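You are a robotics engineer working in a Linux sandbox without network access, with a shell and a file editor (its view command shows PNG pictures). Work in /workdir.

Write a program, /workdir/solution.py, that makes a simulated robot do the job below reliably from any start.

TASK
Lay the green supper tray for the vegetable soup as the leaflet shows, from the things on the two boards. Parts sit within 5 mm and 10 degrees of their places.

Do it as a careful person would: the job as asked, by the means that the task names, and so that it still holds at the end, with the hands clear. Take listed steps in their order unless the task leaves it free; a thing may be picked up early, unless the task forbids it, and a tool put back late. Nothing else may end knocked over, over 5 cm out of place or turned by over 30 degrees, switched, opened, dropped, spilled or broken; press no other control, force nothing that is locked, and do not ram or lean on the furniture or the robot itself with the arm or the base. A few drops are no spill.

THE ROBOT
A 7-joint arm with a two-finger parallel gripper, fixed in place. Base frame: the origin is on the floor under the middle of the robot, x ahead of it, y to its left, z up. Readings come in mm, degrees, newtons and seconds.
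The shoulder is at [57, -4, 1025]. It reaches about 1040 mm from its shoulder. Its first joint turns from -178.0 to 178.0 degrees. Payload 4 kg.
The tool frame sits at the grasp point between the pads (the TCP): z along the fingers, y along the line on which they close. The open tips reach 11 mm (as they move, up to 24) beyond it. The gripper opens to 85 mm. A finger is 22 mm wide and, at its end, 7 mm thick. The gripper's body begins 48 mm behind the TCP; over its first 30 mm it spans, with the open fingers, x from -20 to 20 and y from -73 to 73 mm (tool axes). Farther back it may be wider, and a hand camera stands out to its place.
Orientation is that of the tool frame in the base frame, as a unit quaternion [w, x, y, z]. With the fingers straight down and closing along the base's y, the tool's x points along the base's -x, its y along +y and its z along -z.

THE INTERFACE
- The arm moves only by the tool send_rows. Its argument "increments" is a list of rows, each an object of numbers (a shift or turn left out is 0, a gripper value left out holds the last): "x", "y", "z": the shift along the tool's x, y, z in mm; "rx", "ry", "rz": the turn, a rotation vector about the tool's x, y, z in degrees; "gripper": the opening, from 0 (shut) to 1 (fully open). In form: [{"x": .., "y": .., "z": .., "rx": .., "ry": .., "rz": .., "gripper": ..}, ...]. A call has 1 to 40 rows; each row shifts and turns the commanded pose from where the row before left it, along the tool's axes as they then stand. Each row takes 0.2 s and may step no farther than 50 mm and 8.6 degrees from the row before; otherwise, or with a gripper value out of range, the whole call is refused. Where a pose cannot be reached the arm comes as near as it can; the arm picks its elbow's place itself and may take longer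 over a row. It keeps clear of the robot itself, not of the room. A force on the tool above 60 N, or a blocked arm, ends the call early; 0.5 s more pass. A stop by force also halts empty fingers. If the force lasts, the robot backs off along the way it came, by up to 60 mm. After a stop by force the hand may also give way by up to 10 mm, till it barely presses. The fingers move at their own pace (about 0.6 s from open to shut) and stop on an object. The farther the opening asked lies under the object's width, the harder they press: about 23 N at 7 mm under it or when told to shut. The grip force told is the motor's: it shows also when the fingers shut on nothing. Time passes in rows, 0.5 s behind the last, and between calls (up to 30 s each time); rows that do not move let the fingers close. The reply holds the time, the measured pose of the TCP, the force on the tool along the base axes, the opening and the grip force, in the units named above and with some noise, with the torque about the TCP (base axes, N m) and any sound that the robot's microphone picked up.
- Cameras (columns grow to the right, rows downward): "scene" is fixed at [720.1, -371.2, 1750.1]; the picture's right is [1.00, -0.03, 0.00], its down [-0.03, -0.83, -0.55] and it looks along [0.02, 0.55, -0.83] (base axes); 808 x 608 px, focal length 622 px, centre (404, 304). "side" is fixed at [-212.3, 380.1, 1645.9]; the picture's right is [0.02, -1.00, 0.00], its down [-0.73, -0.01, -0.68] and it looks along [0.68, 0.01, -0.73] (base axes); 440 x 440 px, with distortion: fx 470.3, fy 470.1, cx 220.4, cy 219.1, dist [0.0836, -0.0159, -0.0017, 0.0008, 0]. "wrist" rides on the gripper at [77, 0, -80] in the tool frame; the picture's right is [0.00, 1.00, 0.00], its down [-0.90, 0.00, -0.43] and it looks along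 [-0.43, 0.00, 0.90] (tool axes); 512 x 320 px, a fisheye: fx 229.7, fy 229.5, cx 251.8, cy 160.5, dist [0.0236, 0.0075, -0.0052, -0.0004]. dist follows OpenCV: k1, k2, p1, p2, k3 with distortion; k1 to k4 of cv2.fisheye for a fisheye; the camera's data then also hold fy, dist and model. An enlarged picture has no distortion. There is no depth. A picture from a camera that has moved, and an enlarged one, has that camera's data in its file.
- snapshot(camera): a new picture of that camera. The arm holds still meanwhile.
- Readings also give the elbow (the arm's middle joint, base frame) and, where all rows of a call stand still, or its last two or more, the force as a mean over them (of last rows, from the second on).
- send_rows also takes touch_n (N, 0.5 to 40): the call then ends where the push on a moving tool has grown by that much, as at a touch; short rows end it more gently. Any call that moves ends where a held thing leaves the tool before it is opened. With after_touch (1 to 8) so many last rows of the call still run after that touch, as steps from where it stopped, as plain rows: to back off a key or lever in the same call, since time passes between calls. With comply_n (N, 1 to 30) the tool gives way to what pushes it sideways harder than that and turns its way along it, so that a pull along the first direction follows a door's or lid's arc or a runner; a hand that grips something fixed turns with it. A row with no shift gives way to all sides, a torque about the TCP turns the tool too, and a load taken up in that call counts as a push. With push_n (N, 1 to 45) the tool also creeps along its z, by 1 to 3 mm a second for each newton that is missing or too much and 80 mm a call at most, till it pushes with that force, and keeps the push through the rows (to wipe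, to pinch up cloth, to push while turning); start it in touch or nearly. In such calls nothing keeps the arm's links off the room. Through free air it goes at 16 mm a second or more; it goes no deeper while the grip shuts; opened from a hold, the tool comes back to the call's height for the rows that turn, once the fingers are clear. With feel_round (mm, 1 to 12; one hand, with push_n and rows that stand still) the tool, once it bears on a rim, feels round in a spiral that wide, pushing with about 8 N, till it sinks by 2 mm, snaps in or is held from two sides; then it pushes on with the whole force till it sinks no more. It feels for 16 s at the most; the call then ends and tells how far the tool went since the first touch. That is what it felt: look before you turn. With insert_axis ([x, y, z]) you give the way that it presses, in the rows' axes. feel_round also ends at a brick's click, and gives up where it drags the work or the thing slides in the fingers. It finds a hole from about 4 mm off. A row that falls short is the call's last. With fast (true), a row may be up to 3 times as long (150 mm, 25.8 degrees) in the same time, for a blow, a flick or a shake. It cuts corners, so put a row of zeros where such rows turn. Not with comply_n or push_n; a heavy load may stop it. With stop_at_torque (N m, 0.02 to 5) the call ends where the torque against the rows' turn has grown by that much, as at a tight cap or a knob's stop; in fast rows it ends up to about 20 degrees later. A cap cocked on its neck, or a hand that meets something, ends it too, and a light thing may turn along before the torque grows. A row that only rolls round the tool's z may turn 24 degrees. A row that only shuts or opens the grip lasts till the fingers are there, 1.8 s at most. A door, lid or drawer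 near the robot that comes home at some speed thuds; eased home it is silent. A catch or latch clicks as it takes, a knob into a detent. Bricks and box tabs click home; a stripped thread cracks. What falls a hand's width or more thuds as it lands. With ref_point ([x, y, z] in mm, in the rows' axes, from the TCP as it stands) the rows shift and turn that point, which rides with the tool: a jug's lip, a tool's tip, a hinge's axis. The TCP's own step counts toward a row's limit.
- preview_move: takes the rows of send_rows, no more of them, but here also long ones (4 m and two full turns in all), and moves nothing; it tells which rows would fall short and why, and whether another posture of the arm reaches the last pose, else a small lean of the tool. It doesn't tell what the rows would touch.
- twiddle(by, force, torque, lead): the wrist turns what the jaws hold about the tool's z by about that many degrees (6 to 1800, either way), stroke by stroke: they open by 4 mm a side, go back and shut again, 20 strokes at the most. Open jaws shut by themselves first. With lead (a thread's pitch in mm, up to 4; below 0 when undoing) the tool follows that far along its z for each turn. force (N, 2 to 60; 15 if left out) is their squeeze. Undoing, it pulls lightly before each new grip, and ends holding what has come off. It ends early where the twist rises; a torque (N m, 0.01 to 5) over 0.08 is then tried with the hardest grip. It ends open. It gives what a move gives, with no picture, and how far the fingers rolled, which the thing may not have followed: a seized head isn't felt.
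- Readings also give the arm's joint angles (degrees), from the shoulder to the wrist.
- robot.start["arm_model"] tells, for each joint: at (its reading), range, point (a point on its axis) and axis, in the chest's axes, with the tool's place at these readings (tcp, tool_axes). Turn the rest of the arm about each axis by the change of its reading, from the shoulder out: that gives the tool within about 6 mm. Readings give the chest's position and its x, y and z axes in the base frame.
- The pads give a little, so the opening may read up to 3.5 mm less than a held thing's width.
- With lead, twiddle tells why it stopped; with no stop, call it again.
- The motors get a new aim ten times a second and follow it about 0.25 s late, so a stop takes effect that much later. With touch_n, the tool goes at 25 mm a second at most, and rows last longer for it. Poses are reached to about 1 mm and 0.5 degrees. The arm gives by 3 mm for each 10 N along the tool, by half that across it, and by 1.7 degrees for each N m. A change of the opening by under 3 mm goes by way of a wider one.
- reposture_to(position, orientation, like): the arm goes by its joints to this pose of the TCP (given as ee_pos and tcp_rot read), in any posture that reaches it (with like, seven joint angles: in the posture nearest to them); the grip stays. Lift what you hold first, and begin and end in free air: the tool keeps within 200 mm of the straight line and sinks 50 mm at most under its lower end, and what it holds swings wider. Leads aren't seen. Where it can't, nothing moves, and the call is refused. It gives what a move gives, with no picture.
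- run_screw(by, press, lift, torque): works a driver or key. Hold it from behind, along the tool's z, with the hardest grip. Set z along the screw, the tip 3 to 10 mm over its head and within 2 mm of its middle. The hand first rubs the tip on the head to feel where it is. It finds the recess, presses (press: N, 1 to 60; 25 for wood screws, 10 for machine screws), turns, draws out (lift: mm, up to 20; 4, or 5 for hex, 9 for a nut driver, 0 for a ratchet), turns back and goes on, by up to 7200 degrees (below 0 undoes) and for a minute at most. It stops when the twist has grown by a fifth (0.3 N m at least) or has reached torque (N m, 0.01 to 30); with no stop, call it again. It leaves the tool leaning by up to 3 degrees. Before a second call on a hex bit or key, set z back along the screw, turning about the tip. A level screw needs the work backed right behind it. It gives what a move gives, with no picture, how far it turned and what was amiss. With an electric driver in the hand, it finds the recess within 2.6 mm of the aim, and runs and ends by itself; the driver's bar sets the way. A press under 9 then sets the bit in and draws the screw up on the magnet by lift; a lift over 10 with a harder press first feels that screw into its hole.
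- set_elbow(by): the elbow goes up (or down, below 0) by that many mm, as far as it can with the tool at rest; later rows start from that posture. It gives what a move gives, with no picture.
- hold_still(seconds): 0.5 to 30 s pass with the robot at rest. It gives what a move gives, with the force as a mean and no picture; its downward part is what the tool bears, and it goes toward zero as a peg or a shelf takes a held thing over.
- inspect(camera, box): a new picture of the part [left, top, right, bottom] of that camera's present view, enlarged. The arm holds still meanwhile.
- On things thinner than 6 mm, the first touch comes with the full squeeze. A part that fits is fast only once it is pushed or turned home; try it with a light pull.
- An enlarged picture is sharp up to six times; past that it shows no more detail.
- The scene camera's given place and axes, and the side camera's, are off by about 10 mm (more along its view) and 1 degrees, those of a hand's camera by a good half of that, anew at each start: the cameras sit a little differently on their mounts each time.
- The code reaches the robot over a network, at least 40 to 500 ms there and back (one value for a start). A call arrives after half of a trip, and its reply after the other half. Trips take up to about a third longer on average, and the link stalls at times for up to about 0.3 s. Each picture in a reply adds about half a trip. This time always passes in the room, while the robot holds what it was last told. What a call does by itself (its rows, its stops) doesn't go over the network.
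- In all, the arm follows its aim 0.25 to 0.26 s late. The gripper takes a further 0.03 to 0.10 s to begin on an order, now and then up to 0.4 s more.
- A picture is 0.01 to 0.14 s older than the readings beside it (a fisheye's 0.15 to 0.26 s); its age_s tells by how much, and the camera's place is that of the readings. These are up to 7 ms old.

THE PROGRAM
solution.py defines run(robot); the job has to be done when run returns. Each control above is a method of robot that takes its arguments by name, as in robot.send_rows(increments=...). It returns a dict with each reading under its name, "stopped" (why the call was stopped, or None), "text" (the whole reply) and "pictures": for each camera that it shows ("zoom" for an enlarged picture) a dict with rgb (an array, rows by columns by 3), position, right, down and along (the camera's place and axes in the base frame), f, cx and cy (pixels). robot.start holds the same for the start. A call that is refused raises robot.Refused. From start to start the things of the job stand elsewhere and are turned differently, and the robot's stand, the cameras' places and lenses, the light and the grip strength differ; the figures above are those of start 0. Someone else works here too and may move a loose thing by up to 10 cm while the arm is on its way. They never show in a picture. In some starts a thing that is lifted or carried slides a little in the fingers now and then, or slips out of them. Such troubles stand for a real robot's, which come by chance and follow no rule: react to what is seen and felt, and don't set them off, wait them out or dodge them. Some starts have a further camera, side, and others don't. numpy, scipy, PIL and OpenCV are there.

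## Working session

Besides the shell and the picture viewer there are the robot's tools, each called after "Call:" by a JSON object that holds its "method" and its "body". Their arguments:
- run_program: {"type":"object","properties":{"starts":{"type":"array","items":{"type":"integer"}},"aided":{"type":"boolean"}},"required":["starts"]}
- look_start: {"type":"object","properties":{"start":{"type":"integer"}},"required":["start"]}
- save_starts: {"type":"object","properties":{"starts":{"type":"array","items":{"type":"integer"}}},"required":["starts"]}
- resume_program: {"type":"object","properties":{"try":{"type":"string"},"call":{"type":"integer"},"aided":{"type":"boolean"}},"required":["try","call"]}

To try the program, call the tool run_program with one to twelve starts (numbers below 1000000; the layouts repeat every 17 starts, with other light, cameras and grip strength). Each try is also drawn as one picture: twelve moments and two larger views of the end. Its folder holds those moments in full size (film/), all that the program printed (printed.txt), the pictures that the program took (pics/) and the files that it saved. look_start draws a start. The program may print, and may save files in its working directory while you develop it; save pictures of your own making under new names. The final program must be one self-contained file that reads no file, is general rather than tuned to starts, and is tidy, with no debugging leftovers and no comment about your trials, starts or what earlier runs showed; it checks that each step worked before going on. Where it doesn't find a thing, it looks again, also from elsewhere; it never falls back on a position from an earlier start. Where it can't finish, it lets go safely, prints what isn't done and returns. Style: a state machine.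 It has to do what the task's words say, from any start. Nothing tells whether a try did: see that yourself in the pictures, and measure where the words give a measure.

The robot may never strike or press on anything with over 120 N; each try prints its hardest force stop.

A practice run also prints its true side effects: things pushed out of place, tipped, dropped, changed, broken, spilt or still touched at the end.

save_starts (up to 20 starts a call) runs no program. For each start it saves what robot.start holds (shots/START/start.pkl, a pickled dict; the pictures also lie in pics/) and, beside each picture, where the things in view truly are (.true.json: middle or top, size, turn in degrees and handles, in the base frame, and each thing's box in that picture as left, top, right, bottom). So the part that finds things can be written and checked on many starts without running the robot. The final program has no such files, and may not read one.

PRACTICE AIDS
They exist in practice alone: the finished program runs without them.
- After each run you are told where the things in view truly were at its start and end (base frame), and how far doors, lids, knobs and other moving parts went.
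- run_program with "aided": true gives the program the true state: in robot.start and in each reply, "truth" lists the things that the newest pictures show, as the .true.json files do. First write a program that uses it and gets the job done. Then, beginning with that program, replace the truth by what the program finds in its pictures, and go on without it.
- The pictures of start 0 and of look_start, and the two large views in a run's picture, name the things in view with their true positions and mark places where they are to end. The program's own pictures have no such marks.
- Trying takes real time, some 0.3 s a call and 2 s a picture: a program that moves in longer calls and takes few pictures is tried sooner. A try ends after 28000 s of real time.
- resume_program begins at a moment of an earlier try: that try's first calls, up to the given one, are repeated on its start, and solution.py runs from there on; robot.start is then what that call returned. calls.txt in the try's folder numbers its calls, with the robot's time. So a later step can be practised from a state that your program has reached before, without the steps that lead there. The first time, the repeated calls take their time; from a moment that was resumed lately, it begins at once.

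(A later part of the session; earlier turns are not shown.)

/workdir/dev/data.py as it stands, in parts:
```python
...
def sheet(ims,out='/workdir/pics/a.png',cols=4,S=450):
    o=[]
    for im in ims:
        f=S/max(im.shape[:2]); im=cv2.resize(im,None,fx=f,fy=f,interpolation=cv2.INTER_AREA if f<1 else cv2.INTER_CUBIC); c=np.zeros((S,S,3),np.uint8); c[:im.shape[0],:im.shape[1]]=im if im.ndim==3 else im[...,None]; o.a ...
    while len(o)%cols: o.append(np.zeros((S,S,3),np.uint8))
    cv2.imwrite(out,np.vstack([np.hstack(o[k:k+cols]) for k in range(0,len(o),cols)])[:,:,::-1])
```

Call:
{"method": "run_program", "body": {"starts": [300,301,302,303]}}

```text
start 300: the program ran to its end; ended at 1145 s after 462 calls; force stops 0; side effects: none; picture: runs/035_start300/film.png
truly, at the start (base frame, mm): green supper tray middle [514.0, 330.0, 738.0], turned -44.0 degrees; cruet block middle [786.0, 114.0, 752.0], turned -43.0 degrees; olive oil cruet middle [673.0, 118.0, 797.0], turned -43.0 degrees; salt pot middle [625.0, 67.0, 769.0], turned -43.0 degrees; pepper pot middle [724.0, 70.0, 769.0], turned -43.0 degrees; almond oil cruet middle [675.0, 19.0, 797.0], turned -43.0 degrees; yellow saucer middle [254.0, 627.0, 749.0], turned -50.0 degrees; yellow bowl middle [350.0, 516.0, 766.0], turned -50.0 degrees; toast rack middle [267.0, 446.0, 754.0], turned 40.0 degrees; toast half middle [754.0, -69.0, 768.0], turned -43.0 degrees; toast half middle [779.0, -43.0, 768.0], turned -43.0 degrees; toast half middle [804.0, -17.0, 768.0], turned -43.0 degrees; yellow spoon middle [181.0, 545.0, 750.0], turned -50.0 degrees; beech board middle [756.0, 46.0, 742.0], turned -43.0 degrees
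truly, at the end (base frame, mm): green supper tray middle [514.0, 330.0, 738.0], turned -44.0 degrees; cruet block middle [560.0, 379.0, 747.0], turned -44.0 degrees; olive oil cruet middle [509.0, 430.0, 798.0], turned -44.0 degrees; salt pot middle [543.0, 396.0, 770.0], turned -44.0 degrees; pepper pot middle [579.0, 363.0, 770.0], turned -45.0 degrees; almond oil cruet middle [613.0, 328.0, 798.0], turned -44.0 degrees; yellow saucer middle [434.0, 368.0, 744.0], turned -44.0 degrees; yellow bowl middle [433.0, 369.0, 765.0], turned -43.0 degrees; toast rack middle [563.0, 240.0, 749.0], turned -44.0 degrees; toast half middle [545.0, 223.0, 769.0], turned -45.0 degrees; toast half middle [581.0, 259.0, 769.0], turned -44.0 degrees; toast half middle [563.0, 241.0, 769.0], turned -45.0 degrees; yellow spoon middle [498.0, 296.0, 745.0], turned -135.0 degrees; beech board middle [756.0, 46.0, 742.0], turned -43.0 degrees; bread plate middle [728.0, 467.0, 749.0], turned -45.0 degrees; bread slice middle [746.0, 473.0, 769.0]
The tray is laid.

start 301: the program ran to its end; ended at 1140 s after 443 calls; force stops 0; side effects: none; picture: runs/035_start301/film.png
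truly, at the start (base frame, mm): green supper tray middle [538.0, 299.0, 738.0], turned -37.0 degrees; cruet block middle [791.0, 112.0, 752.0], turned -46.0 degrees; olive oil cruet middle [678.0, 121.0, 797.0], turned -46.0 degrees; salt pot middle [628.0, 72.0, 769.0], turned -46.0 degrees; pepper pot middle [727.0, 70.0, 769.0], turned -46.0 degrees; almond oil cruet middle [677.0, 22.0, 797.0], turned -46.0 degrees; yellow saucer middle [243.0, 644.0, 749.0], turned -47.0 degrees; yellow bowl middle [345.0, 538.0, 766.0], turned -47.0 degrees; toast rack middle [266.0, 464.0, 754.0], turned 43.0 degrees; toast half middle [752.0, -70.0, 768.0], turned -46.0 degrees; toast half middle [778.0, -45.0, 768.0], turned -46.0 degrees; toast half middle [804.0, -20.0, 768.0], turned -46.0 degrees; yellow spoon middle [176.0, 558.0, 750.0], turned -47.0 degrees; beech board middle [759.0, 45.0, 742.0], turned -46.0 degrees
truly, at the end (base frame, mm): green supper tray middle [538.0, 299.0, 738.0], turned -37.0 degrees; cruet block middle [578.0, 352.0, 747.0], turned -36.0 degrees; olive oil cruet middle [521.0, 396.0, 798.0], turned -36.0 degrees; salt pot middle [559.0, 367.0, 770.0], turned -27.0 degrees; pepper pot middle [599.0, 338.0, 770.0], turned -36.0 degrees; almond oil cruet middle [637.0, 308.0, 798.0], turned -36.0 degrees; yellow saucer middle [453.0, 323.0, 744.0], turned -38.0 degrees; yellow bowl middle [453.0, 324.0, 765.0], turned -36.0 degrees; toast rack middle [599.0, 217.0, 749.0], turned -37.0 degrees; toast half middle [599.0, 217.0, 769.0], turned -37.0 degrees; toast half middle [614.0, 238.0, 769.0], turned -37.0 degrees; toast half middle [584.0, 197.0, 769.0], turned -37.0 degrees; yellow spoon middle [527.0, 262.0, 745.0], turned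 -127.0 degrees; beech board middle [759.0, 46.0, 742.0], turned -46.0 degrees; bread plate middle [728.0, 467.0, 749.0], turned -45.0 degrees; bread slice middle [746.0, 473.0, 769.0]
The tray is laid.

start 302: the program ran to its end; ended at 1200 s after 507 calls; force stops 0; side effects: none; picture: runs/035_start302/film.png
truly, at the start (base frame, mm): green supper tray middle [530.0, 320.0, 738.0], turned -41.0 degrees; cruet block middle [805.0, 161.0, 752.0], turned -45.0 degrees; olive oil cruet middle [692.0, 167.0, 797.0], turned -45.0 degrees; salt pot middle [642.0, 117.0, 769.0], turned -45.0 degrees; pepper pot middle [741.0, 118.0, 769.0], turned -45.0 degrees; almond oil cruet middle [692.0, 68.0, 797.0], turned -45.0 degrees; yellow saucer middle [247.0, 633.0, 749.0], turned -37.0 degrees; yellow bowl middle [366.0, 546.0, 766.0], turned -37.0 degrees; toast rack middle [301.0, 460.0, 754.0], turned 53.0 degrees; toast half middle [769.0, -22.0, 768.0], turned -45.0 degrees; toast half middle [794.0, 4.0, 768.0], turned -45.0 degrees; toast half middle [820.0, 29.0, 768.0], turned -45.0 degrees; yellow spoon middle [195.0, 537.0, 750.0], turned -37.0 degrees; beech board middle [282.0, 559.0, 734.0], turned -37.0 degrees
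truly, at the end (base frame, mm): green supper tray middle [530.0, 320.0, 738.0], turned -41.0 degrees; cruet block middle [574.0, 370.0, 747.0], turned -41.0 degrees; olive oil cruet middle [520.0, 417.0, 798.0], turned -40.0 degrees; salt pot middle [557.0, 386.0, 770.0], turned -41.0 degrees; pepper pot middle [593.0, 352.0, 770.0], turned -41.0 degrees; almond oil cruet middle [630.0, 322.0, 798.0], turned -38.0 degrees; yellow saucer middle [447.0, 352.0, 744.0], turned -44.0 degrees; yellow bowl middle [446.0, 352.0, 765.0], turned -39.0 degrees; toast rack middle [583.0, 232.0, 749.0], turned -41.0 degrees; toast half middle [567.0, 213.0, 769.0], turned -42.0 degrees; toast half middle [601.0, 251.0, 769.0], turned -41.0 degrees; toast half middle [583.0, 233.0, 769.0], turned -41.0 degrees; yellow spoon middle [516.0, 283.0, 745.0], turned -132.0 degrees; beech board middle [773.0, 93.0, 742.0], turned -45.0 degrees; bread plate middle [728.0, 468.0, 749.0], turned -45.0 degrees; bread slice middle [746.0, 473.0, 769.0]
saucer: nothing bears it at its place
saucer: the fingers met something beside it
The tray is laid.

start 303: the program ran to its end; ended at 1169 s after 477 calls; force stops 0; side effects: none; picture: runs/035_start303/film.png
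truly, at the start (base frame, mm): green supper tray middle [533.0, 320.0, 738.0], turned -43.0 degrees; cruet block middle [809.0, 122.0, 752.0], turned -46.0 degrees; olive oil cruet middle [696.0, 131.0, 797.0], turned -46.0 degrees; salt pot middle [645.0, 83.0, 769.0], turned -46.0 degrees; pepper pot middle [744.0, 81.0, 769.0], turned -46.0 degrees; almond oil cruet middle [694.0, 32.0, 797.0], turned -46.0 degrees; yellow saucer middle [264.0, 678.0, 749.0], turned -49.0 degrees; yellow bowl middle [361.0, 568.0, 766.0], turned -49.0 degrees; toast rack middle [280.0, 498.0, 754.0], turned 41.0 degrees; toast half middle [768.0, -60.0, 768.0], turned -46.0 degrees; toast half middle [794.0, -35.0, 768.0], turned -46.0 degrees; toast half middle [820.0, -10.0, 768.0], turned -46.0 degrees; yellow spoon middle [193.0, 595.0, 750.0], turned -49.0 degrees; beech board middle [282.0, 599.0, 734.0], turned -49.0 degrees
truly, at the end (base frame, mm): green supper tray middle [533.0, 320.0, 738.0], turned -43.0 degrees; cruet block middle [578.0, 367.0, 747.0], turned -43.0 degrees; olive oil cruet middle [526.0, 416.0, 798.0], turned -44.0 degrees; salt pot middle [562.0, 383.0, 770.0], turned -44.0 degrees; pepper pot middle [597.0, 350.0, 770.0], turned -43.0 degrees; almond oil cruet middle [633.0, 316.0, 798.0], turned -44.0 degrees; yellow saucer middle [452.0, 353.0, 744.0], turned -45.0 degrees; yellow bowl middle [452.0, 353.0, 765.0], turned -41.0 degrees; toast rack middle [582.0, 228.0, 749.0], turned -43.0 degrees; toast half middle [582.0, 229.0, 769.0], turned -43.0 degrees; toast half middle [600.0, 247.0, 769.0], turned -43.0 degrees; toast half middle [566.0, 209.0, 769.0], turned -43.0 degrees; yellow spoon middle [517.0, 284.0, 745.0], turned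 -133.0 degrees; beech board middle [776.0, 55.0, 742.0], turned -46.0 degrees; bread plate middle [728.0, 468.0, 749.0], turned -45.0 degrees; bread slice middle [746.0, 473.0, 769.0]
The tray is laid.
```

```bash
cd /workdir; python -m dev.score '514 330 -44 560 379 -44 509 430 543 396 579 363 613 328 434 368 433 369 563 240 -44 545 223 -45 581 259 -44 563 241 -45 498 296 -135' '538 299 -37 578 352 -36 521 396 559 367 599 338 637 308 453 323 453 324 599 217 -37 599 217 -37 614 238 -37 584 197 -37 527 262 -127' '530 320 -41 574 370 -41 520 417 557 386 593 352 630 322 447 352 446 352 583 232 -41 567 213 -42 601 251 -41 583 233 -41 516 283 -132' '533 320 -43 578 367 -43 526 416 562 383 597 350 633 316 452 353 452 353 582 228 -43 582 229 -43 600 247 -43 566 209 -43 517 284 -133'; cat dev/score.py
```

```text
max 3.8 mm 1 deg | block 1.2 olive 2.0 salt 1.5 pepper 2.4 almond 0.9 saucer 3.0 bowl 3.8 rack 0.3 t1 1.6 t2 1.3 t3 1.0 spoon 1.9
max 2.7 mm 1 deg | block 0.1 olive 1.3 salt 0.5 pepper 1.8 almond 0.7 saucer 1.1 bowl 0.2 rack 2.2 t1 2.7 t2 2.2 t3 2.6 spoon 1.1
max 2.7 mm 1 deg | block 0.4 olive 1.8 salt 1.5 pepper 2.7 almond 1.3 saucer 1.1 bowl 1.6 rack 0.6 t1 0.3 t2 0.7 t3 1.1 spoon 0.7
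max 3.1 mm 0 deg | block 1.7 olive 2.6 salt 2.3 pepper 2.5 almond 3.1 saucer 1.1 bowl 1.1 rack 3.0 t1 3.0 t2 2.1 t3 2.4 spoon 0.2
import sys,pickle,numpy as np
WANT=dict(block=(0,66.5,0),olive=(-73,66.5),salt=(-24,66.5),pepper=(24,66.5),almond=(73,66.5),saucer=(-82.8,-31),bowl=(-82.8,-31),rack=(97.8,-31,0),t1=(97.8,-56.5,0),t2=(97.8,-31,0),t3=(97.8,-5.5,0),spoon=(13,-37.2,-90))
def score(v):
    v=list(v); tx,ty,tw=v[:3]; v=v[3:]; a=np.radians(tw); R=np.array([[np.cos(a),np.sin(a)],[-np.sin(a),np.cos(a)]]); got={}
    for k,w in WANT.items():
        g=v[:len(w)]; v=v[len(w):]; got[k]=[*(R@(np.array(g[:2])-(tx,ty))),*[x-tw for x in g[2:]]]
    for k,g in zip(('t1','t2','t3'),sorted([got[k] for k in('t1','t2','t3')],key=lambda g:g[1])): got[k]=g
    d={k:np.hypot(*np.subtract(got[k][:2],w[:2])) for k,w in WANT.items()}; an={k:abs((got[k][2]-w[2]+(180 if k=='spoon' else 90))%(360 if k=='spoon' else 180)-(180 if k=='spoon' else 90)) for k,w in WANT.items() if len(w)>2}
    print('max %.1f mm %.0f deg |'%(max(d.values()),max(an.values())),' '.join(f'{k} {x:.1f}' for k,x in d.items()))
for arg in sys.argv[1:]:
    if arg.startswith('runs'):
        last={}
        for t in pickle.load(open(arg+'/trace.pkl','rb')):
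            for q in t[-1] or []: last[q['name']]=q
            ts=[q for q in t[-1] or [] if q['name']=='toast half']
            if len(ts)==3: T=ts
        v=[]
        for n,y in (('green supper tray',1),('cruet block',1),('olive oil cruet',0),('salt pot',0),('pepper pot',0),('almond oil cruet',0),('yellow saucer',0),('yellow bowl',0),('toast rack',1)): v+=last[n]['centre'][:2]+[last[n]['yaw']]*y
        for q in T+[last['yellow spoon']]: v+=q['centre'][:2]+[q['yaw']]
        print(arg[5:],end=' '); score(v)
    else: score(map(float,arg.split()))
```

View /workdir/runs/035_start302/film.png

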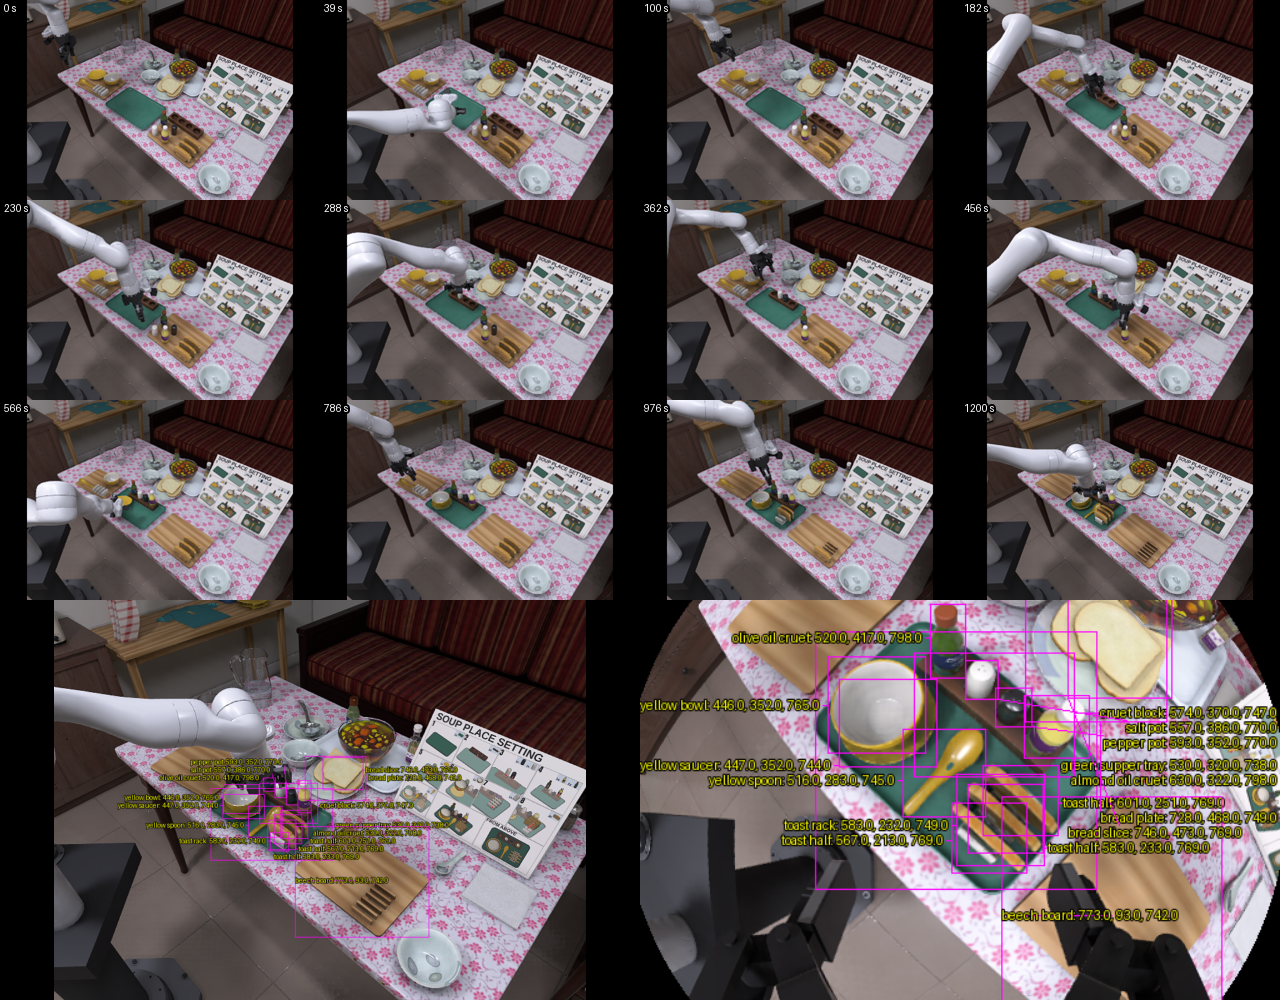

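```bash
cd /workdir; awk '$2>535 && $2<720' runs/035_start302/calls.txt | awk '{printf "%s:%s:%s ", $1,$2,substr($4,1,4)}'; echo; awk '$4=="inspect"{n++; if($2>535 && $2<720) printf "%d@%s ", n,$2}' runs/035_start302/calls.txt; ls runs/035_start302/pics | head -4; ls runs/035_start302/pics | wc -l
```

```text
210:535.5:send 211:537.3:send 212:537.4:insp 213:546.2:send 214:546.3:insp 215:547.0:insp 216:548.6:send 217:550.0:send 218:551.4:send 219:552.8:send 220:555.8:send 221:557.8:send 222:560.1:send 223:560.2:insp 224:561.0:insp 225:562.7:send 226:564.0:send 227:565.6:send 228:567.0:send 229:569.2:send 230:570.2:send 231:572.4:send 232:574.8:send 233:578.5:send 234:582.8:repo 235:584.0:send 236:586.7:send 237:586.8:insp 238:591.4:send 239:591.5:insp 240:599.0:send 241:599.1:insp 242:603.8:prev 243:605.2:send 244:610.9:send 245:611.0:insp 246:613.2:send 247:614.6:send 248:616.2:send 249:617.0:send 250:619.2:send 251:623.8:send 252:627.3:repo 253:628.7:send 254:632.0:send 255:632.0:insp 256:635.0:prev 257:636.4:send 258:641.2:send 259:641.4:insp 260:644.2:send 261:645.6:send 262:647.0:send 263:649.2:send 264:649.3:insp 265:651.4:send 266:653.2:send 267:653.3:insp 268:656.4:send 269:656.5:insp 270:657.1:insp 271:658.7:send 272:660.1:send 273:661.5:send 274:662.9:send 275:664.3:send 276:665.7:send 277:667.1:send 278:669.1:send 279:670.3:send 280:673.0:send 281:675.4:send 282:678.9:send 283:682.6:repo 284:684.0:send 285:686.9:send 286:687.0:insp 287:691.7:send 288:691.8:insp 289:699.4:send 290:699.5:insp 291:705.7:send 292:710.4:repo 293:711.2:send 294:714.5:send 295:714.5:insp 296:717.0:prev 297:718.2:send 
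59@537.4 60@546.3 61@547.0 62@560.2 63@561.0 64@586.8 65@591.5 66@599.1 67@611.0 68@632.0 69@641.4 70@649.3 71@653.3 72@656.5 73@657.1 74@687.0 75@691.8 76@699.5 77@714.5 000_scene.json
000_scene.png
000_side.json
000_side.png
264
```

```bash
cd /workdir; python -m dev.raw runs/035_start302 59 60 62 63 64 66 67 68 69 71 72 74
```

```text
[ WARN:0@0.020] global loadsave.cpp:275 findDecoder imread_('runs/035_start302/pics/059_zoom.png'): can't open/read file: check file path/integrity
Traceback (most recent call last):
  File "/workdir/dev/raw.py", line 5, in <module>
    im=cv2.imread(f'{sys.argv[1]}/pics/{int(k):03d}_zoom.png')[...,::-1].copy(); cv2.putText(im,k,(4,22),0,.8,(0,0,255),2); ims.append(im)
       ~~~~~~~~~~~~~~~~~~~~~~~~~~~~~~~~~~~~~~~~~~~~~~~~~~~~~~~^^^^^^^^^^
TypeError: 'NoneType' object is not subscriptable
```

View /workdir/pics/a.png

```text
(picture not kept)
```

```bash
cd /workdir; ls runs/035_start302/pics | grep png | sed -n '1,8p;60,80p' | tr '\n' ' '
```

```text
000_scene.png 000_side.png 000_wrist.png 001_zoom.png 006_zoom.png 009_zoom.png 011_zoom.png 014_zoom.png 235_zoom.png 241_zoom.png 245_zoom.png 247_zoom.png 248_zoom.png 256_zoom.png 257_zoom.png 271_zoom.png 273_zoom.png 276_zoom.png 280_zoom.png 291_zoom.png 295_zoom.png 300_zoom.png 303_zoom.png 305_zoom.png 306_zoom.png 323_zoom.png 325_zoom.png 327_zoom.png 333_zoom.png 
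```

```bash
cd /workdir; ls runs/035_start302/pics | grep zoom.png | sed -n '56,78p' | tr '\n' ' '; cat > dev/raw.py <<'E'
import sys,cv2,glob
from dev.data import sheet
ims=[]; F=sorted(glob.glob(sys.argv[1]+'/pics/*_zoom.png'))
for k in sys.argv[2:]:
    im=cv2.imread(F[int(k)-1])[...,::-1].copy(); cv2.putText(im,k,(4,22),0,.8,(0,0,255),2); ims.append(im)
sheet(ims,cols=4,S=340)
E
ls runs/035_start302/pics | grep -c zoom.png; grep -c inspect runs/035_start302/calls.txt; python -m dev.raw runs/035_start302 59 60 62 63 64 66 67 68 69 71 72 74
```

```text
231_zoom.png 235_zoom.png 241_zoom.png 245_zoom.png 247_zoom.png 248_zoom.png 256_zoom.png 257_zoom.png 271_zoom.png 273_zoom.png 276_zoom.png 280_zoom.png 291_zoom.png 295_zoom.png 300_zoom.png 303_zoom.png 305_zoom.png 306_zoom.png 323_zoom.png 325_zoom.png 327_zoom.png 333_zoom.png 337_zoom.png 129
129
```

View /workdir/pics/a.png

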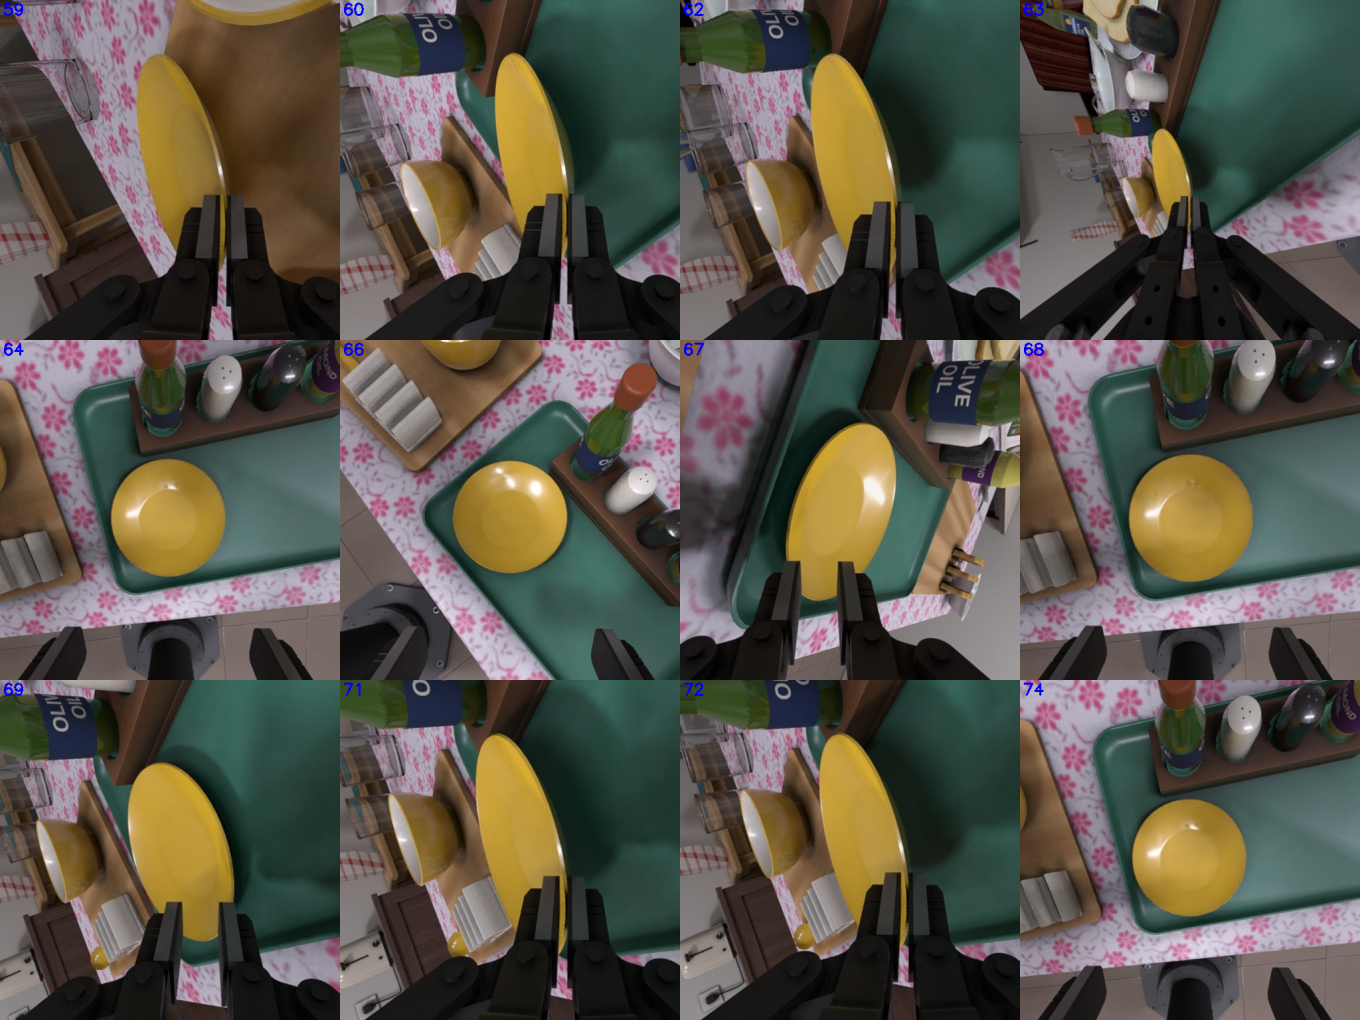

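Call:
{"method": "run_program", "body": {"starts": [304,305,306,307]}}

```text
start 304: the program ran to its end; ended at 1875 s after 775 calls; force stops 0; side effects: none; picture: runs/036_start304/film.png
truly, at the start (base frame, mm): green supper tray middle [517.0, 320.0, 738.0], turned -45.0 degrees; cruet block middle [813.0, 136.0, 752.0], turned -52.0 degrees; olive oil cruet middle [701.0, 156.0, 797.0], turned -52.0 degrees; salt pot middle [646.0, 113.0, 769.0], turned -52.0 degrees; pepper pot middle [745.0, 101.0, 769.0], turned -52.0 degrees; almond oil cruet middle [690.0, 58.0, 797.0], turned -52.0 degrees; yellow saucer middle [290.0, 655.0, 749.0], turned -54.0 degrees; yellow bowl middle [379.0, 538.0, 766.0], turned -54.0 degrees; toast rack middle [292.0, 474.0, 754.0], turned 36.0 degrees; toast half middle [755.0, -41.0, 768.0], turned -52.0 degrees; toast half middle [783.0, -19.0, 768.0], turned -52.0 degrees; toast half middle [812.0, 4.0, 768.0], turned -52.0 degrees; yellow spoon middle [213.0, 578.0, 750.0], turned -54.0 degrees; beech board middle [773.0, 73.0, 742.0], turned -52.0 degrees
truly, at the end (base frame, mm): green supper tray middle [517.0, 319.0, 738.0], turned -45.0 degrees; cruet block middle [564.0, 367.0, 747.0], turned -45.0 degrees; olive oil cruet middle [513.0, 418.0, 798.0], turned -41.0 degrees; salt pot middle [547.0, 384.0, 770.0], turned -40.0 degrees; pepper pot middle [580.0, 349.0, 770.0], turned -45.0 degrees; almond oil cruet middle [615.0, 315.0, 798.0], turned -42.0 degrees; yellow saucer middle [438.0, 356.0, 744.0], turned -46.0 degrees; yellow bowl middle [436.0, 357.0, 765.0], turned -44.0 degrees; toast rack middle [563.0, 228.0, 749.0], turned -45.0 degrees; toast half middle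 [544.0, 212.0, 769.0], turned -45.0 degrees; toast half middle [564.0, 227.0, 769.0], turned -45.0 degrees; toast half middle [582.0, 246.0, 769.0], turned -45.0 degrees; yellow spoon middle [500.0, 284.0, 745.0], turned -135.0 degrees; beech board middle [774.0, 73.0, 742.0], turned -52.0 degrees; bread plate middle [728.0, 468.0, 749.0], turned -45.0 degrees; bread slice middle [746.0, 473.0, 769.0]
salt pot: it is no longer where it was
salt pot: it is no longer where it was
The tray is laid.

start 305: the program ran to its end; ended at 1162 s after 476 calls; force stops 0; side effects: none; picture: runs/036_start305/film.png
truly, at the start (base frame, mm): green supper tray middle [512.0, 329.0, 738.0], turned -41.0 degrees; cruet block middle [777.0, 133.0, 752.0], turned -46.0 degrees; olive oil cruet middle [664.0, 142.0, 797.0], turned -46.0 degrees; salt pot middle [614.0, 93.0, 769.0], turned -46.0 degrees; pepper pot middle [712.0, 92.0, 769.0], turned -46.0 degrees; almond oil cruet middle [662.0, 43.0, 797.0], turned -46.0 degrees; yellow saucer middle [264.0, 660.0, 749.0], turned -55.0 degrees; yellow bowl middle [349.0, 540.0, 766.0], turned -55.0 degrees; toast rack middle [260.0, 479.0, 754.0], turned 35.0 degrees; toast half middle [737.0, -48.0, 768.0], turned -46.0 degrees; toast half middle [763.0, -23.0, 768.0], turned -46.0 degrees; toast half middle [789.0, 2.0, 768.0], turned -46.0 degrees; yellow spoon middle [184.0, 585.0, 750.0], turned -55.0 degrees; beech board middle [744.0, 67.0, 742.0], turned -46.0 degrees
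truly, at the end (base frame, mm): green supper tray middle [512.0, 328.0, 738.0], turned -41.0 degrees; cruet block middle [557.0, 378.0, 747.0], turned -42.0 degrees; olive oil cruet middle [502.0, 426.0, 798.0], turned -41.0 degrees; salt pot middle [540.0, 394.0, 770.0], turned -42.0 degrees; pepper pot middle [576.0, 362.0, 770.0], turned -42.0 degrees; almond oil cruet middle [613.0, 329.0, 798.0], turned -41.0 degrees; yellow saucer middle [429.0, 358.0, 744.0], turned -42.0 degrees; yellow bowl middle [429.0, 359.0, 765.0], turned -42.0 degrees; toast rack middle [566.0, 240.0, 749.0], turned -41.0 degrees; toast half middle [549.0, 222.0, 769.0], turned -41.0 degrees; toast half middle [583.0, 260.0, 769.0], turned -41.0 degrees; toast half middle [565.0, 240.0, 769.0], turned -41.0 degrees; yellow spoon middle [497.0, 292.0, 745.0], turned -131.0 degrees; beech board middle [744.0, 67.0, 742.0], turned -46.0 degrees; bread plate middle [728.0, 468.0, 749.0], turned -45.0 degrees; bread slice middle [746.0, 473.0, 769.0]
The tray is laid.

start 306: the program ran to its end; ended at 1102 s after 459 calls; force stops 0; side effects: none; picture: runs/036_start306/film.png
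truly, at the start (base frame, mm): green supper tray middle [525.0, 327.0, 738.0], turned -41.0 degrees; cruet block middle [813.0, 150.0, 752.0], turned -46.0 degrees; olive oil cruet middle [700.0, 159.0, 797.0], turned -46.0 degrees; salt pot middle [650.0, 110.0, 769.0], turned -46.0 degrees; pepper pot middle [749.0, 108.0, 769.0], turned -46.0 degrees; almond oil cruet middle [698.0, 60.0, 797.0], turned -46.0 degrees; yellow saucer middle [288.0, 665.0, 749.0], turned -50.0 degrees; yellow bowl middle [384.0, 553.0, 766.0], turned -50.0 degrees; toast rack middle [301.0, 484.0, 754.0], turned 40.0 degrees; toast half middle [773.0, -32.0, 768.0], turned -46.0 degrees; toast half middle [799.0, -7.0, 768.0], turned -46.0 degrees; toast half middle [825.0, 18.0, 768.0], turned -46.0 degrees; yellow spoon middle [216.0, 583.0, 750.0], turned -50.0 degrees; beech board middle [305.0, 585.0, 734.0], turned -50.0 degrees; soup bowl middle [618.0, 575.0, 758.0], turned -45.0 degrees; soup spoon middle [638.0, 557.0, 768.0], turned -48.0 degrees
truly, at the end (base frame, mm): green supper tray middle [524.0, 326.0, 738.0], turned -41.0 degrees; cruet block middle [569.0, 377.0, 747.0], turned -41.0 degrees; olive oil cruet middle [514.0, 424.0, 798.0], turned -41.0 degrees; salt pot middle [551.0, 393.0, 770.0], turned -47.0 degrees; pepper pot middle [587.0, 361.0, 770.0], turned -41.0 degrees; almond oil cruet middle [624.0, 330.0, 798.0], turned -40.0 degrees; yellow saucer middle [440.0, 358.0, 744.0], turned -41.0 degrees; yellow bowl middle [440.0, 358.0, 765.0], turned -40.0 degrees; toast rack middle [578.0, 239.0, 749.0], turned -41.0 degrees; toast half middle [561.0, 221.0, 769.0], turned -41.0 degrees; toast half middle [579.0, 239.0, 769.0], turned -42.0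 degrees; toast half middle [595.0, 260.0, 769.0], turned -41.0 degrees; yellow spoon middle [511.0, 289.0, 745.0], turned -131.0 degrees; beech board middle [780.0, 83.0, 742.0], turned -46.0 degrees; bread plate middle [728.0, 467.0, 749.0], turned -45.0 degrees; bread slice middle [746.0, 473.0, 769.0]
The tray is laid.

start 307: the program ran to its end; ended at 1102 s after 453 calls; force stops 0; side effects: none; picture: runs/036_start307/film.png
truly, at the start (base frame, mm): green supper tray middle [498.0, 321.0, 738.0], turned -45.0 degrees; cruet block middle [806.0, 158.0, 752.0], turned -44.0 degrees; olive oil cruet middle [693.0, 164.0, 797.0], turned -44.0 degrees; salt pot middle [644.0, 114.0, 769.0], turned -44.0 degrees; pepper pot middle [743.0, 115.0, 769.0], turned -44.0 degrees; almond oil cruet middle [694.0, 65.0, 797.0], turned -44.0 degrees; yellow saucer middle [261.0, 663.0, 749.0], turned -49.0 degrees; yellow bowl middle [358.0, 553.0, 766.0], turned -49.0 degrees; toast rack middle [277.0, 483.0, 754.0], turned 41.0 degrees; toast half middle [771.0, -25.0, 768.0], turned -44.0 degrees; toast half middle [796.0, 1.0, 768.0], turned -44.0 degrees; toast half middle [822.0, 26.0, 768.0], turned -44.0 degrees; yellow spoon middle [190.0, 580.0, 750.0], turned -49.0 degrees; beech board middle [279.0, 584.0, 734.0], turned -49.0 degrees
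truly, at the end (base frame, mm): green supper tray middle [497.0, 320.0, 738.0], turned -45.0 degrees; cruet block middle [544.0, 367.0, 747.0], turned -45.0 degrees; olive oil cruet middle [493.0, 419.0, 798.0], turned -45.0 degrees; salt pot middle [528.0, 384.0, 770.0], turned -45.0 degrees; pepper pot middle [561.0, 350.0, 770.0], turned -45.0 degrees; almond oil cruet middle [597.0, 316.0, 798.0], turned -44.0 degrees; yellow saucer middle [416.0, 356.0, 744.0], turned -45.0 degrees; yellow bowl middle [417.0, 357.0, 765.0], turned -45.0 degrees; toast rack middle [543.0, 228.0, 749.0], turned -45.0 degrees; toast half middle [544.0, 228.0, 769.0], turned -45.0 degrees; toast half middle [562.0, 246.0, 769.0], turned -45.0 degrees; toast half middle [526.0, 210.0, 769.0], turned -44.0 degrees; yellow spoon middle [480.0, 285.0, 745.0], turned -135.0 degrees; beech board middle [775.0, 90.0, 742.0], turned -44.0 degrees; bread plate middle [728.0, 468.0, 749.0], turned -45.0 degrees; bread slice middle [746.0, 473.0, 769.0]
The tray is laid.
```

```bash
cd /workdir; python -m dev.score '517 319 -45 564 367 -45 513 418 547 384 580 349 615 315 438 356 436 357 563 228 -45 544 212 -45 564 227 -45 582 246 -45 500 284 -135' '512 328 -41 557 378 -42 502 426 540 394 576 362 613 329 429 358 429 359 566 240 -41 549 222 -41 583 260 -41 565 240 -41 497 292 -131' '524 326 -41 569 377 -41 514 424 551 393 587 361 624 330 440 358 440 358 578 239 -41 561 221 -41 579 239 -42 595 260 -41 511 289 -131' '497 320 -45 544 367 -45 493 419 528 384 561 350 597 316 416 356 417 357 543 228 -45 544 228 -45 562 246 -45 526 210 -44 480 285 -135'; awk '$4=="inspect"{n++; printf "%d@%d ", n,$2}' runs/036_start304/calls.txt
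```

```text
max 3.0 mm 0 deg | block 1.0 olive 0.7 salt 1.0 pepper 1.0 almond 0.9 saucer 1.5 bowl 1.5 rack 1.2 t1 3.0 t2 1.0 t3 0.3 spoon 0.5
max 2.6 mm 1 deg | block 1.4 olive 1.5 salt 2.5 pepper 2.3 almond 2.6 saucer 0.9 bowl 0.2 rack 0.7 t1 0.8 t2 0.6 t3 0.9 spoon 0.7
max 2.4 mm 1 deg | block 1.6 olive 1.5 salt 1.8 pepper 1.4 almond 2.1 saucer 1.6 bowl 1.6 rack 0.8 t1 1.8 t2 1.6 t3 2.4 spoon 1.6
max 1.5 mm 1 deg | block 0.0 olive 0.7 salt 0.9 pepper 0.1 almond 1.5 saucer 0.8 bowl 0.6 rack 1.5 t1 0.9 t2 1.0 t3 1.0 spoon 0.5
1@0 2@20 3@24 4@28 5@34 6@37 7@41 8@45 9@49 10@81 11@87 12@93 13@101 14@106 15@113 16@148 17@158 18@168 19@172 20@182 21@201 22@206 23@214 24@230 25@240 26@247 27@250 28@255 29@263 30@279 31@287 32@302 33@316 34@320 35@330 36@354 37@359 38@367 39@382 40@393 41@405 42@409 43@419 44@439 45@444 46@451 47@463 48@471 49@485 50@490 51@500 52@519 53@524 54@532 55@543 56@552 57@567 58@570 59@578 60@579 61@601 62@606 63@614 64@625 65@630 66@638 67@654 68@657 69@662 70@669 71@678 72@692 73@704 74@708 75@714 76@736 77@740 78@754 79@761 80@766 81@774 82@790 83@796 84@809 85@822 86@825 87@832 88@856 89@861 90@878 91@888 92@893 93@897 94@917 95@922 96@930 97@944 98@953 99@962 100@966 101@972 102@993 103@997 104@1005 105@1019 106@1027 107@1037 108@1042 109@1049 110@1071 111@1076 112@1084 113@1095 114@1102 115@1113 116@1116 117@1122 118@1148 119@1153 120@1160 121@1172 122@1181 123@1195 124@1199 125@1206 126@1230 127@1235 128@1243 129@1254 130@1266 131@1276 132@1279 133@1288 134@1289 135@1318 136@1323 137@1331 138@1347 139@1355 140@1365 141@1369 142@1375 143@1392 144@1397 145@1405 146@1419 147@1429 148@1444 149@1450 150@1458 151@1459 152@1479 153@1484 154@1492 155@1512 156@1521 157@1528 158@1532 159@1540 160@1573 161@1578 162@1586 163@1600 164@1609 165@1614 166@1618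 167@1626 168@1650 169@1655 170@1663 171@1681 172@1689 173@1694 174@1698 175@1707 176@1707 177@1733 178@1738 179@1746 180@1760 181@1769 182@1776 183@1780 184@1789 185@1790 186@1812 187@1817 188@1825 189@1838 190@1843 191@1851 
```

View /workdir/runs/036_start304/film.png

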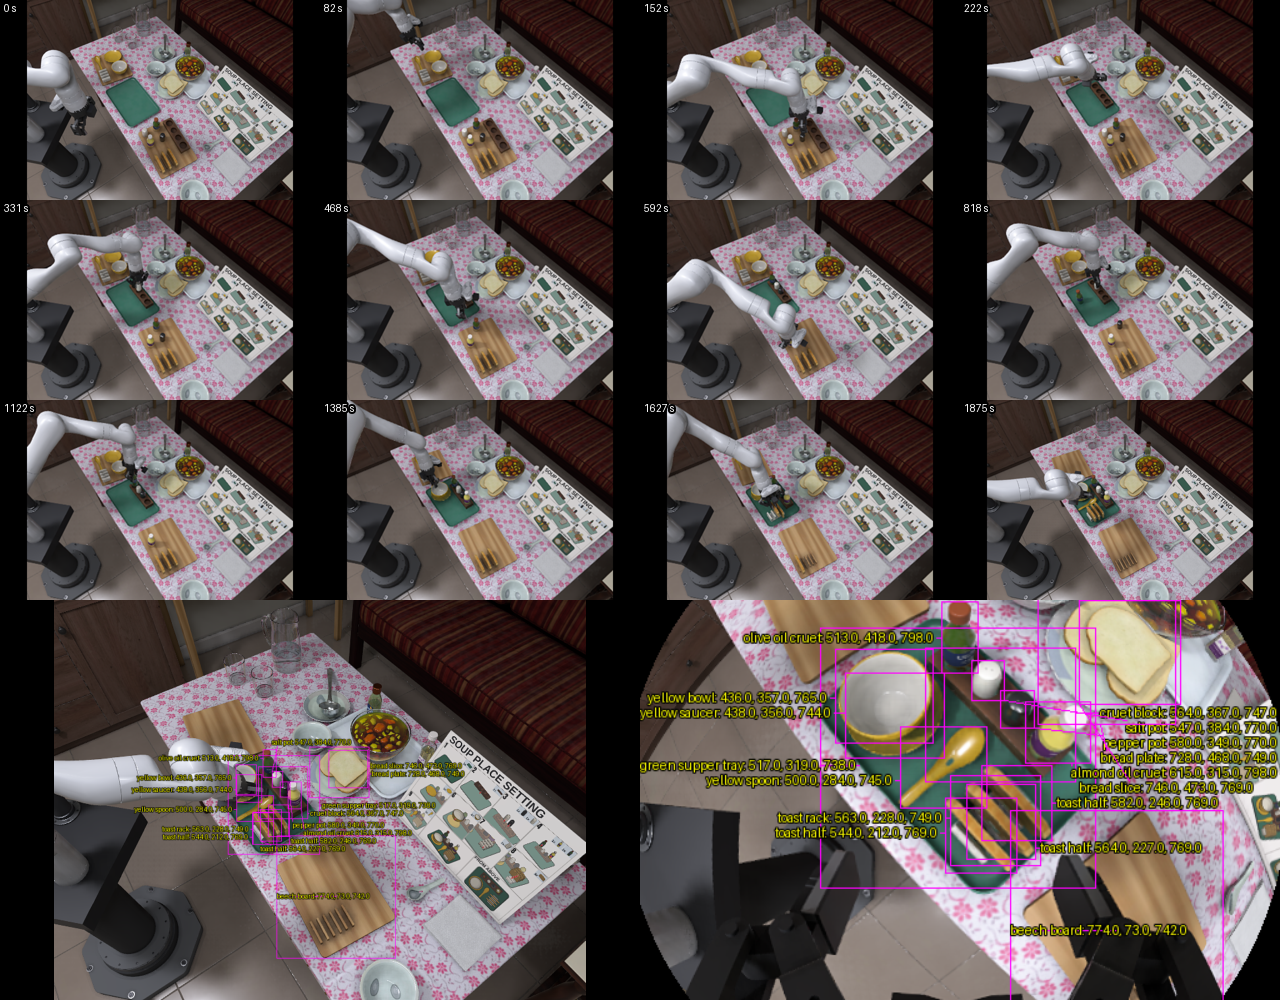

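```bash
cd /workdir; python -m dev.raw runs/036_start304 21 24 25 26 27 30 36 44 52 55 61 64 65 70 73 79
```

```text
(no output)
```

View /workdir/pics/a.png

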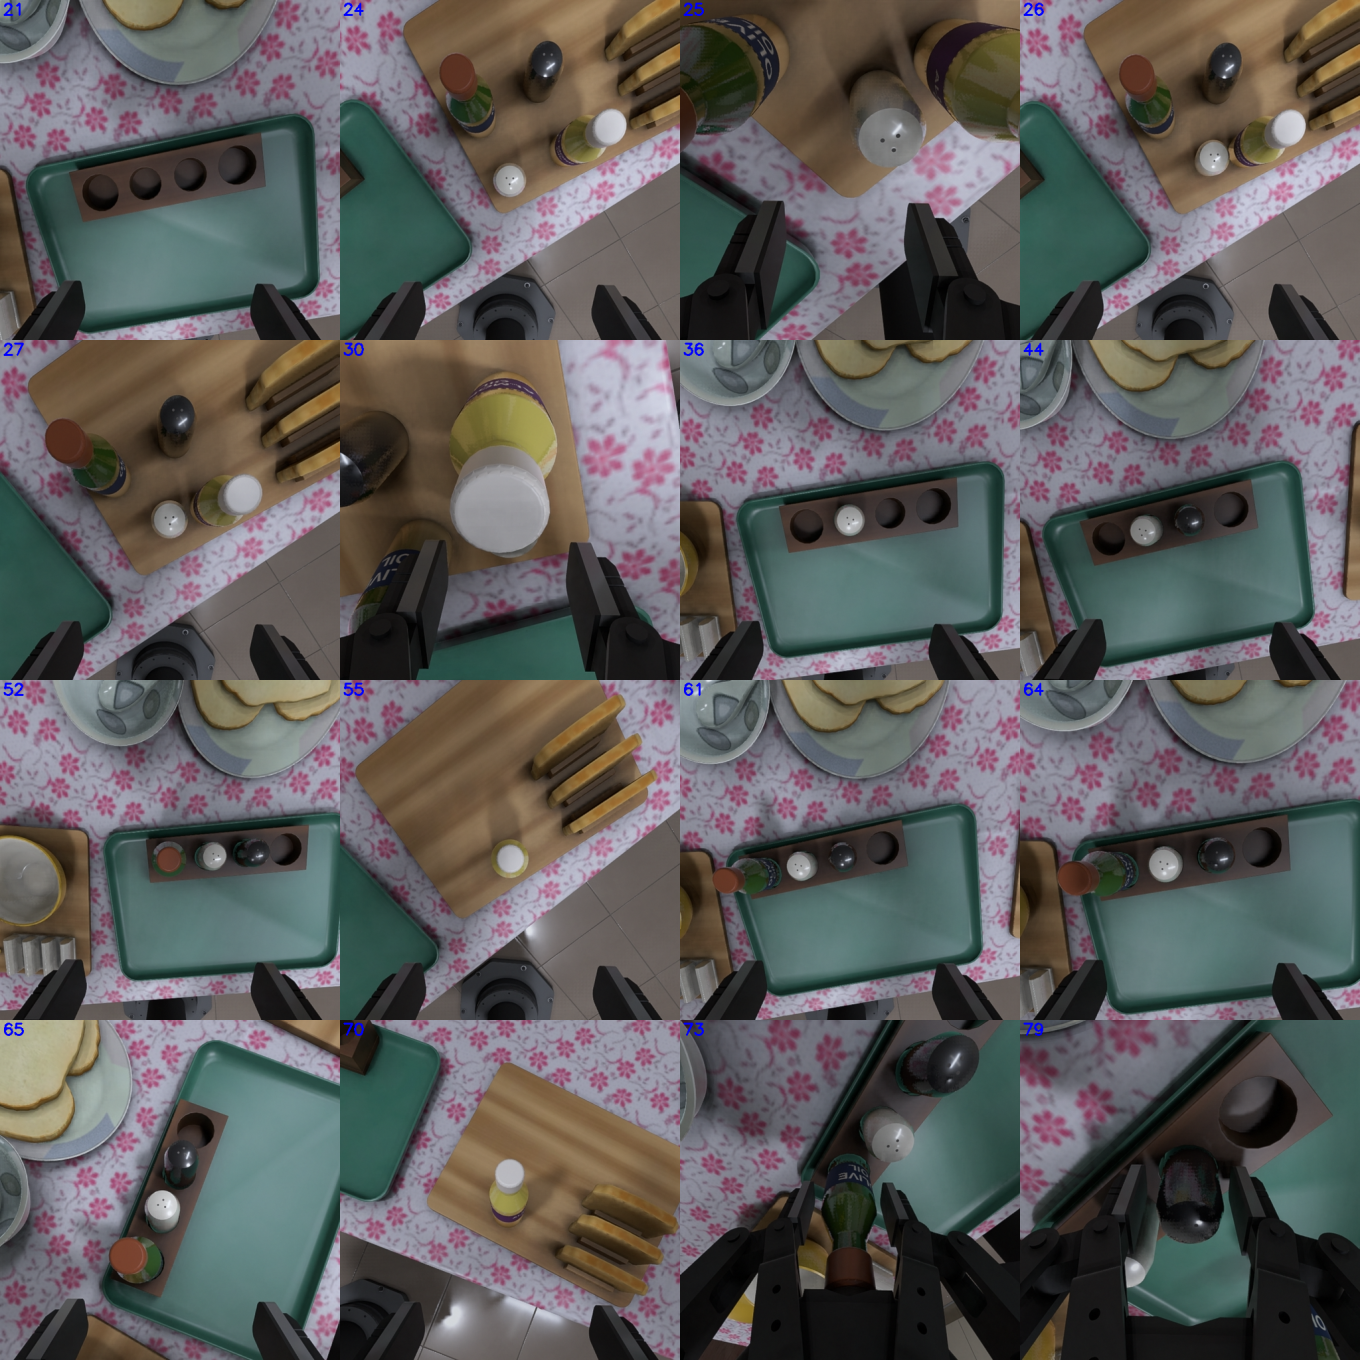

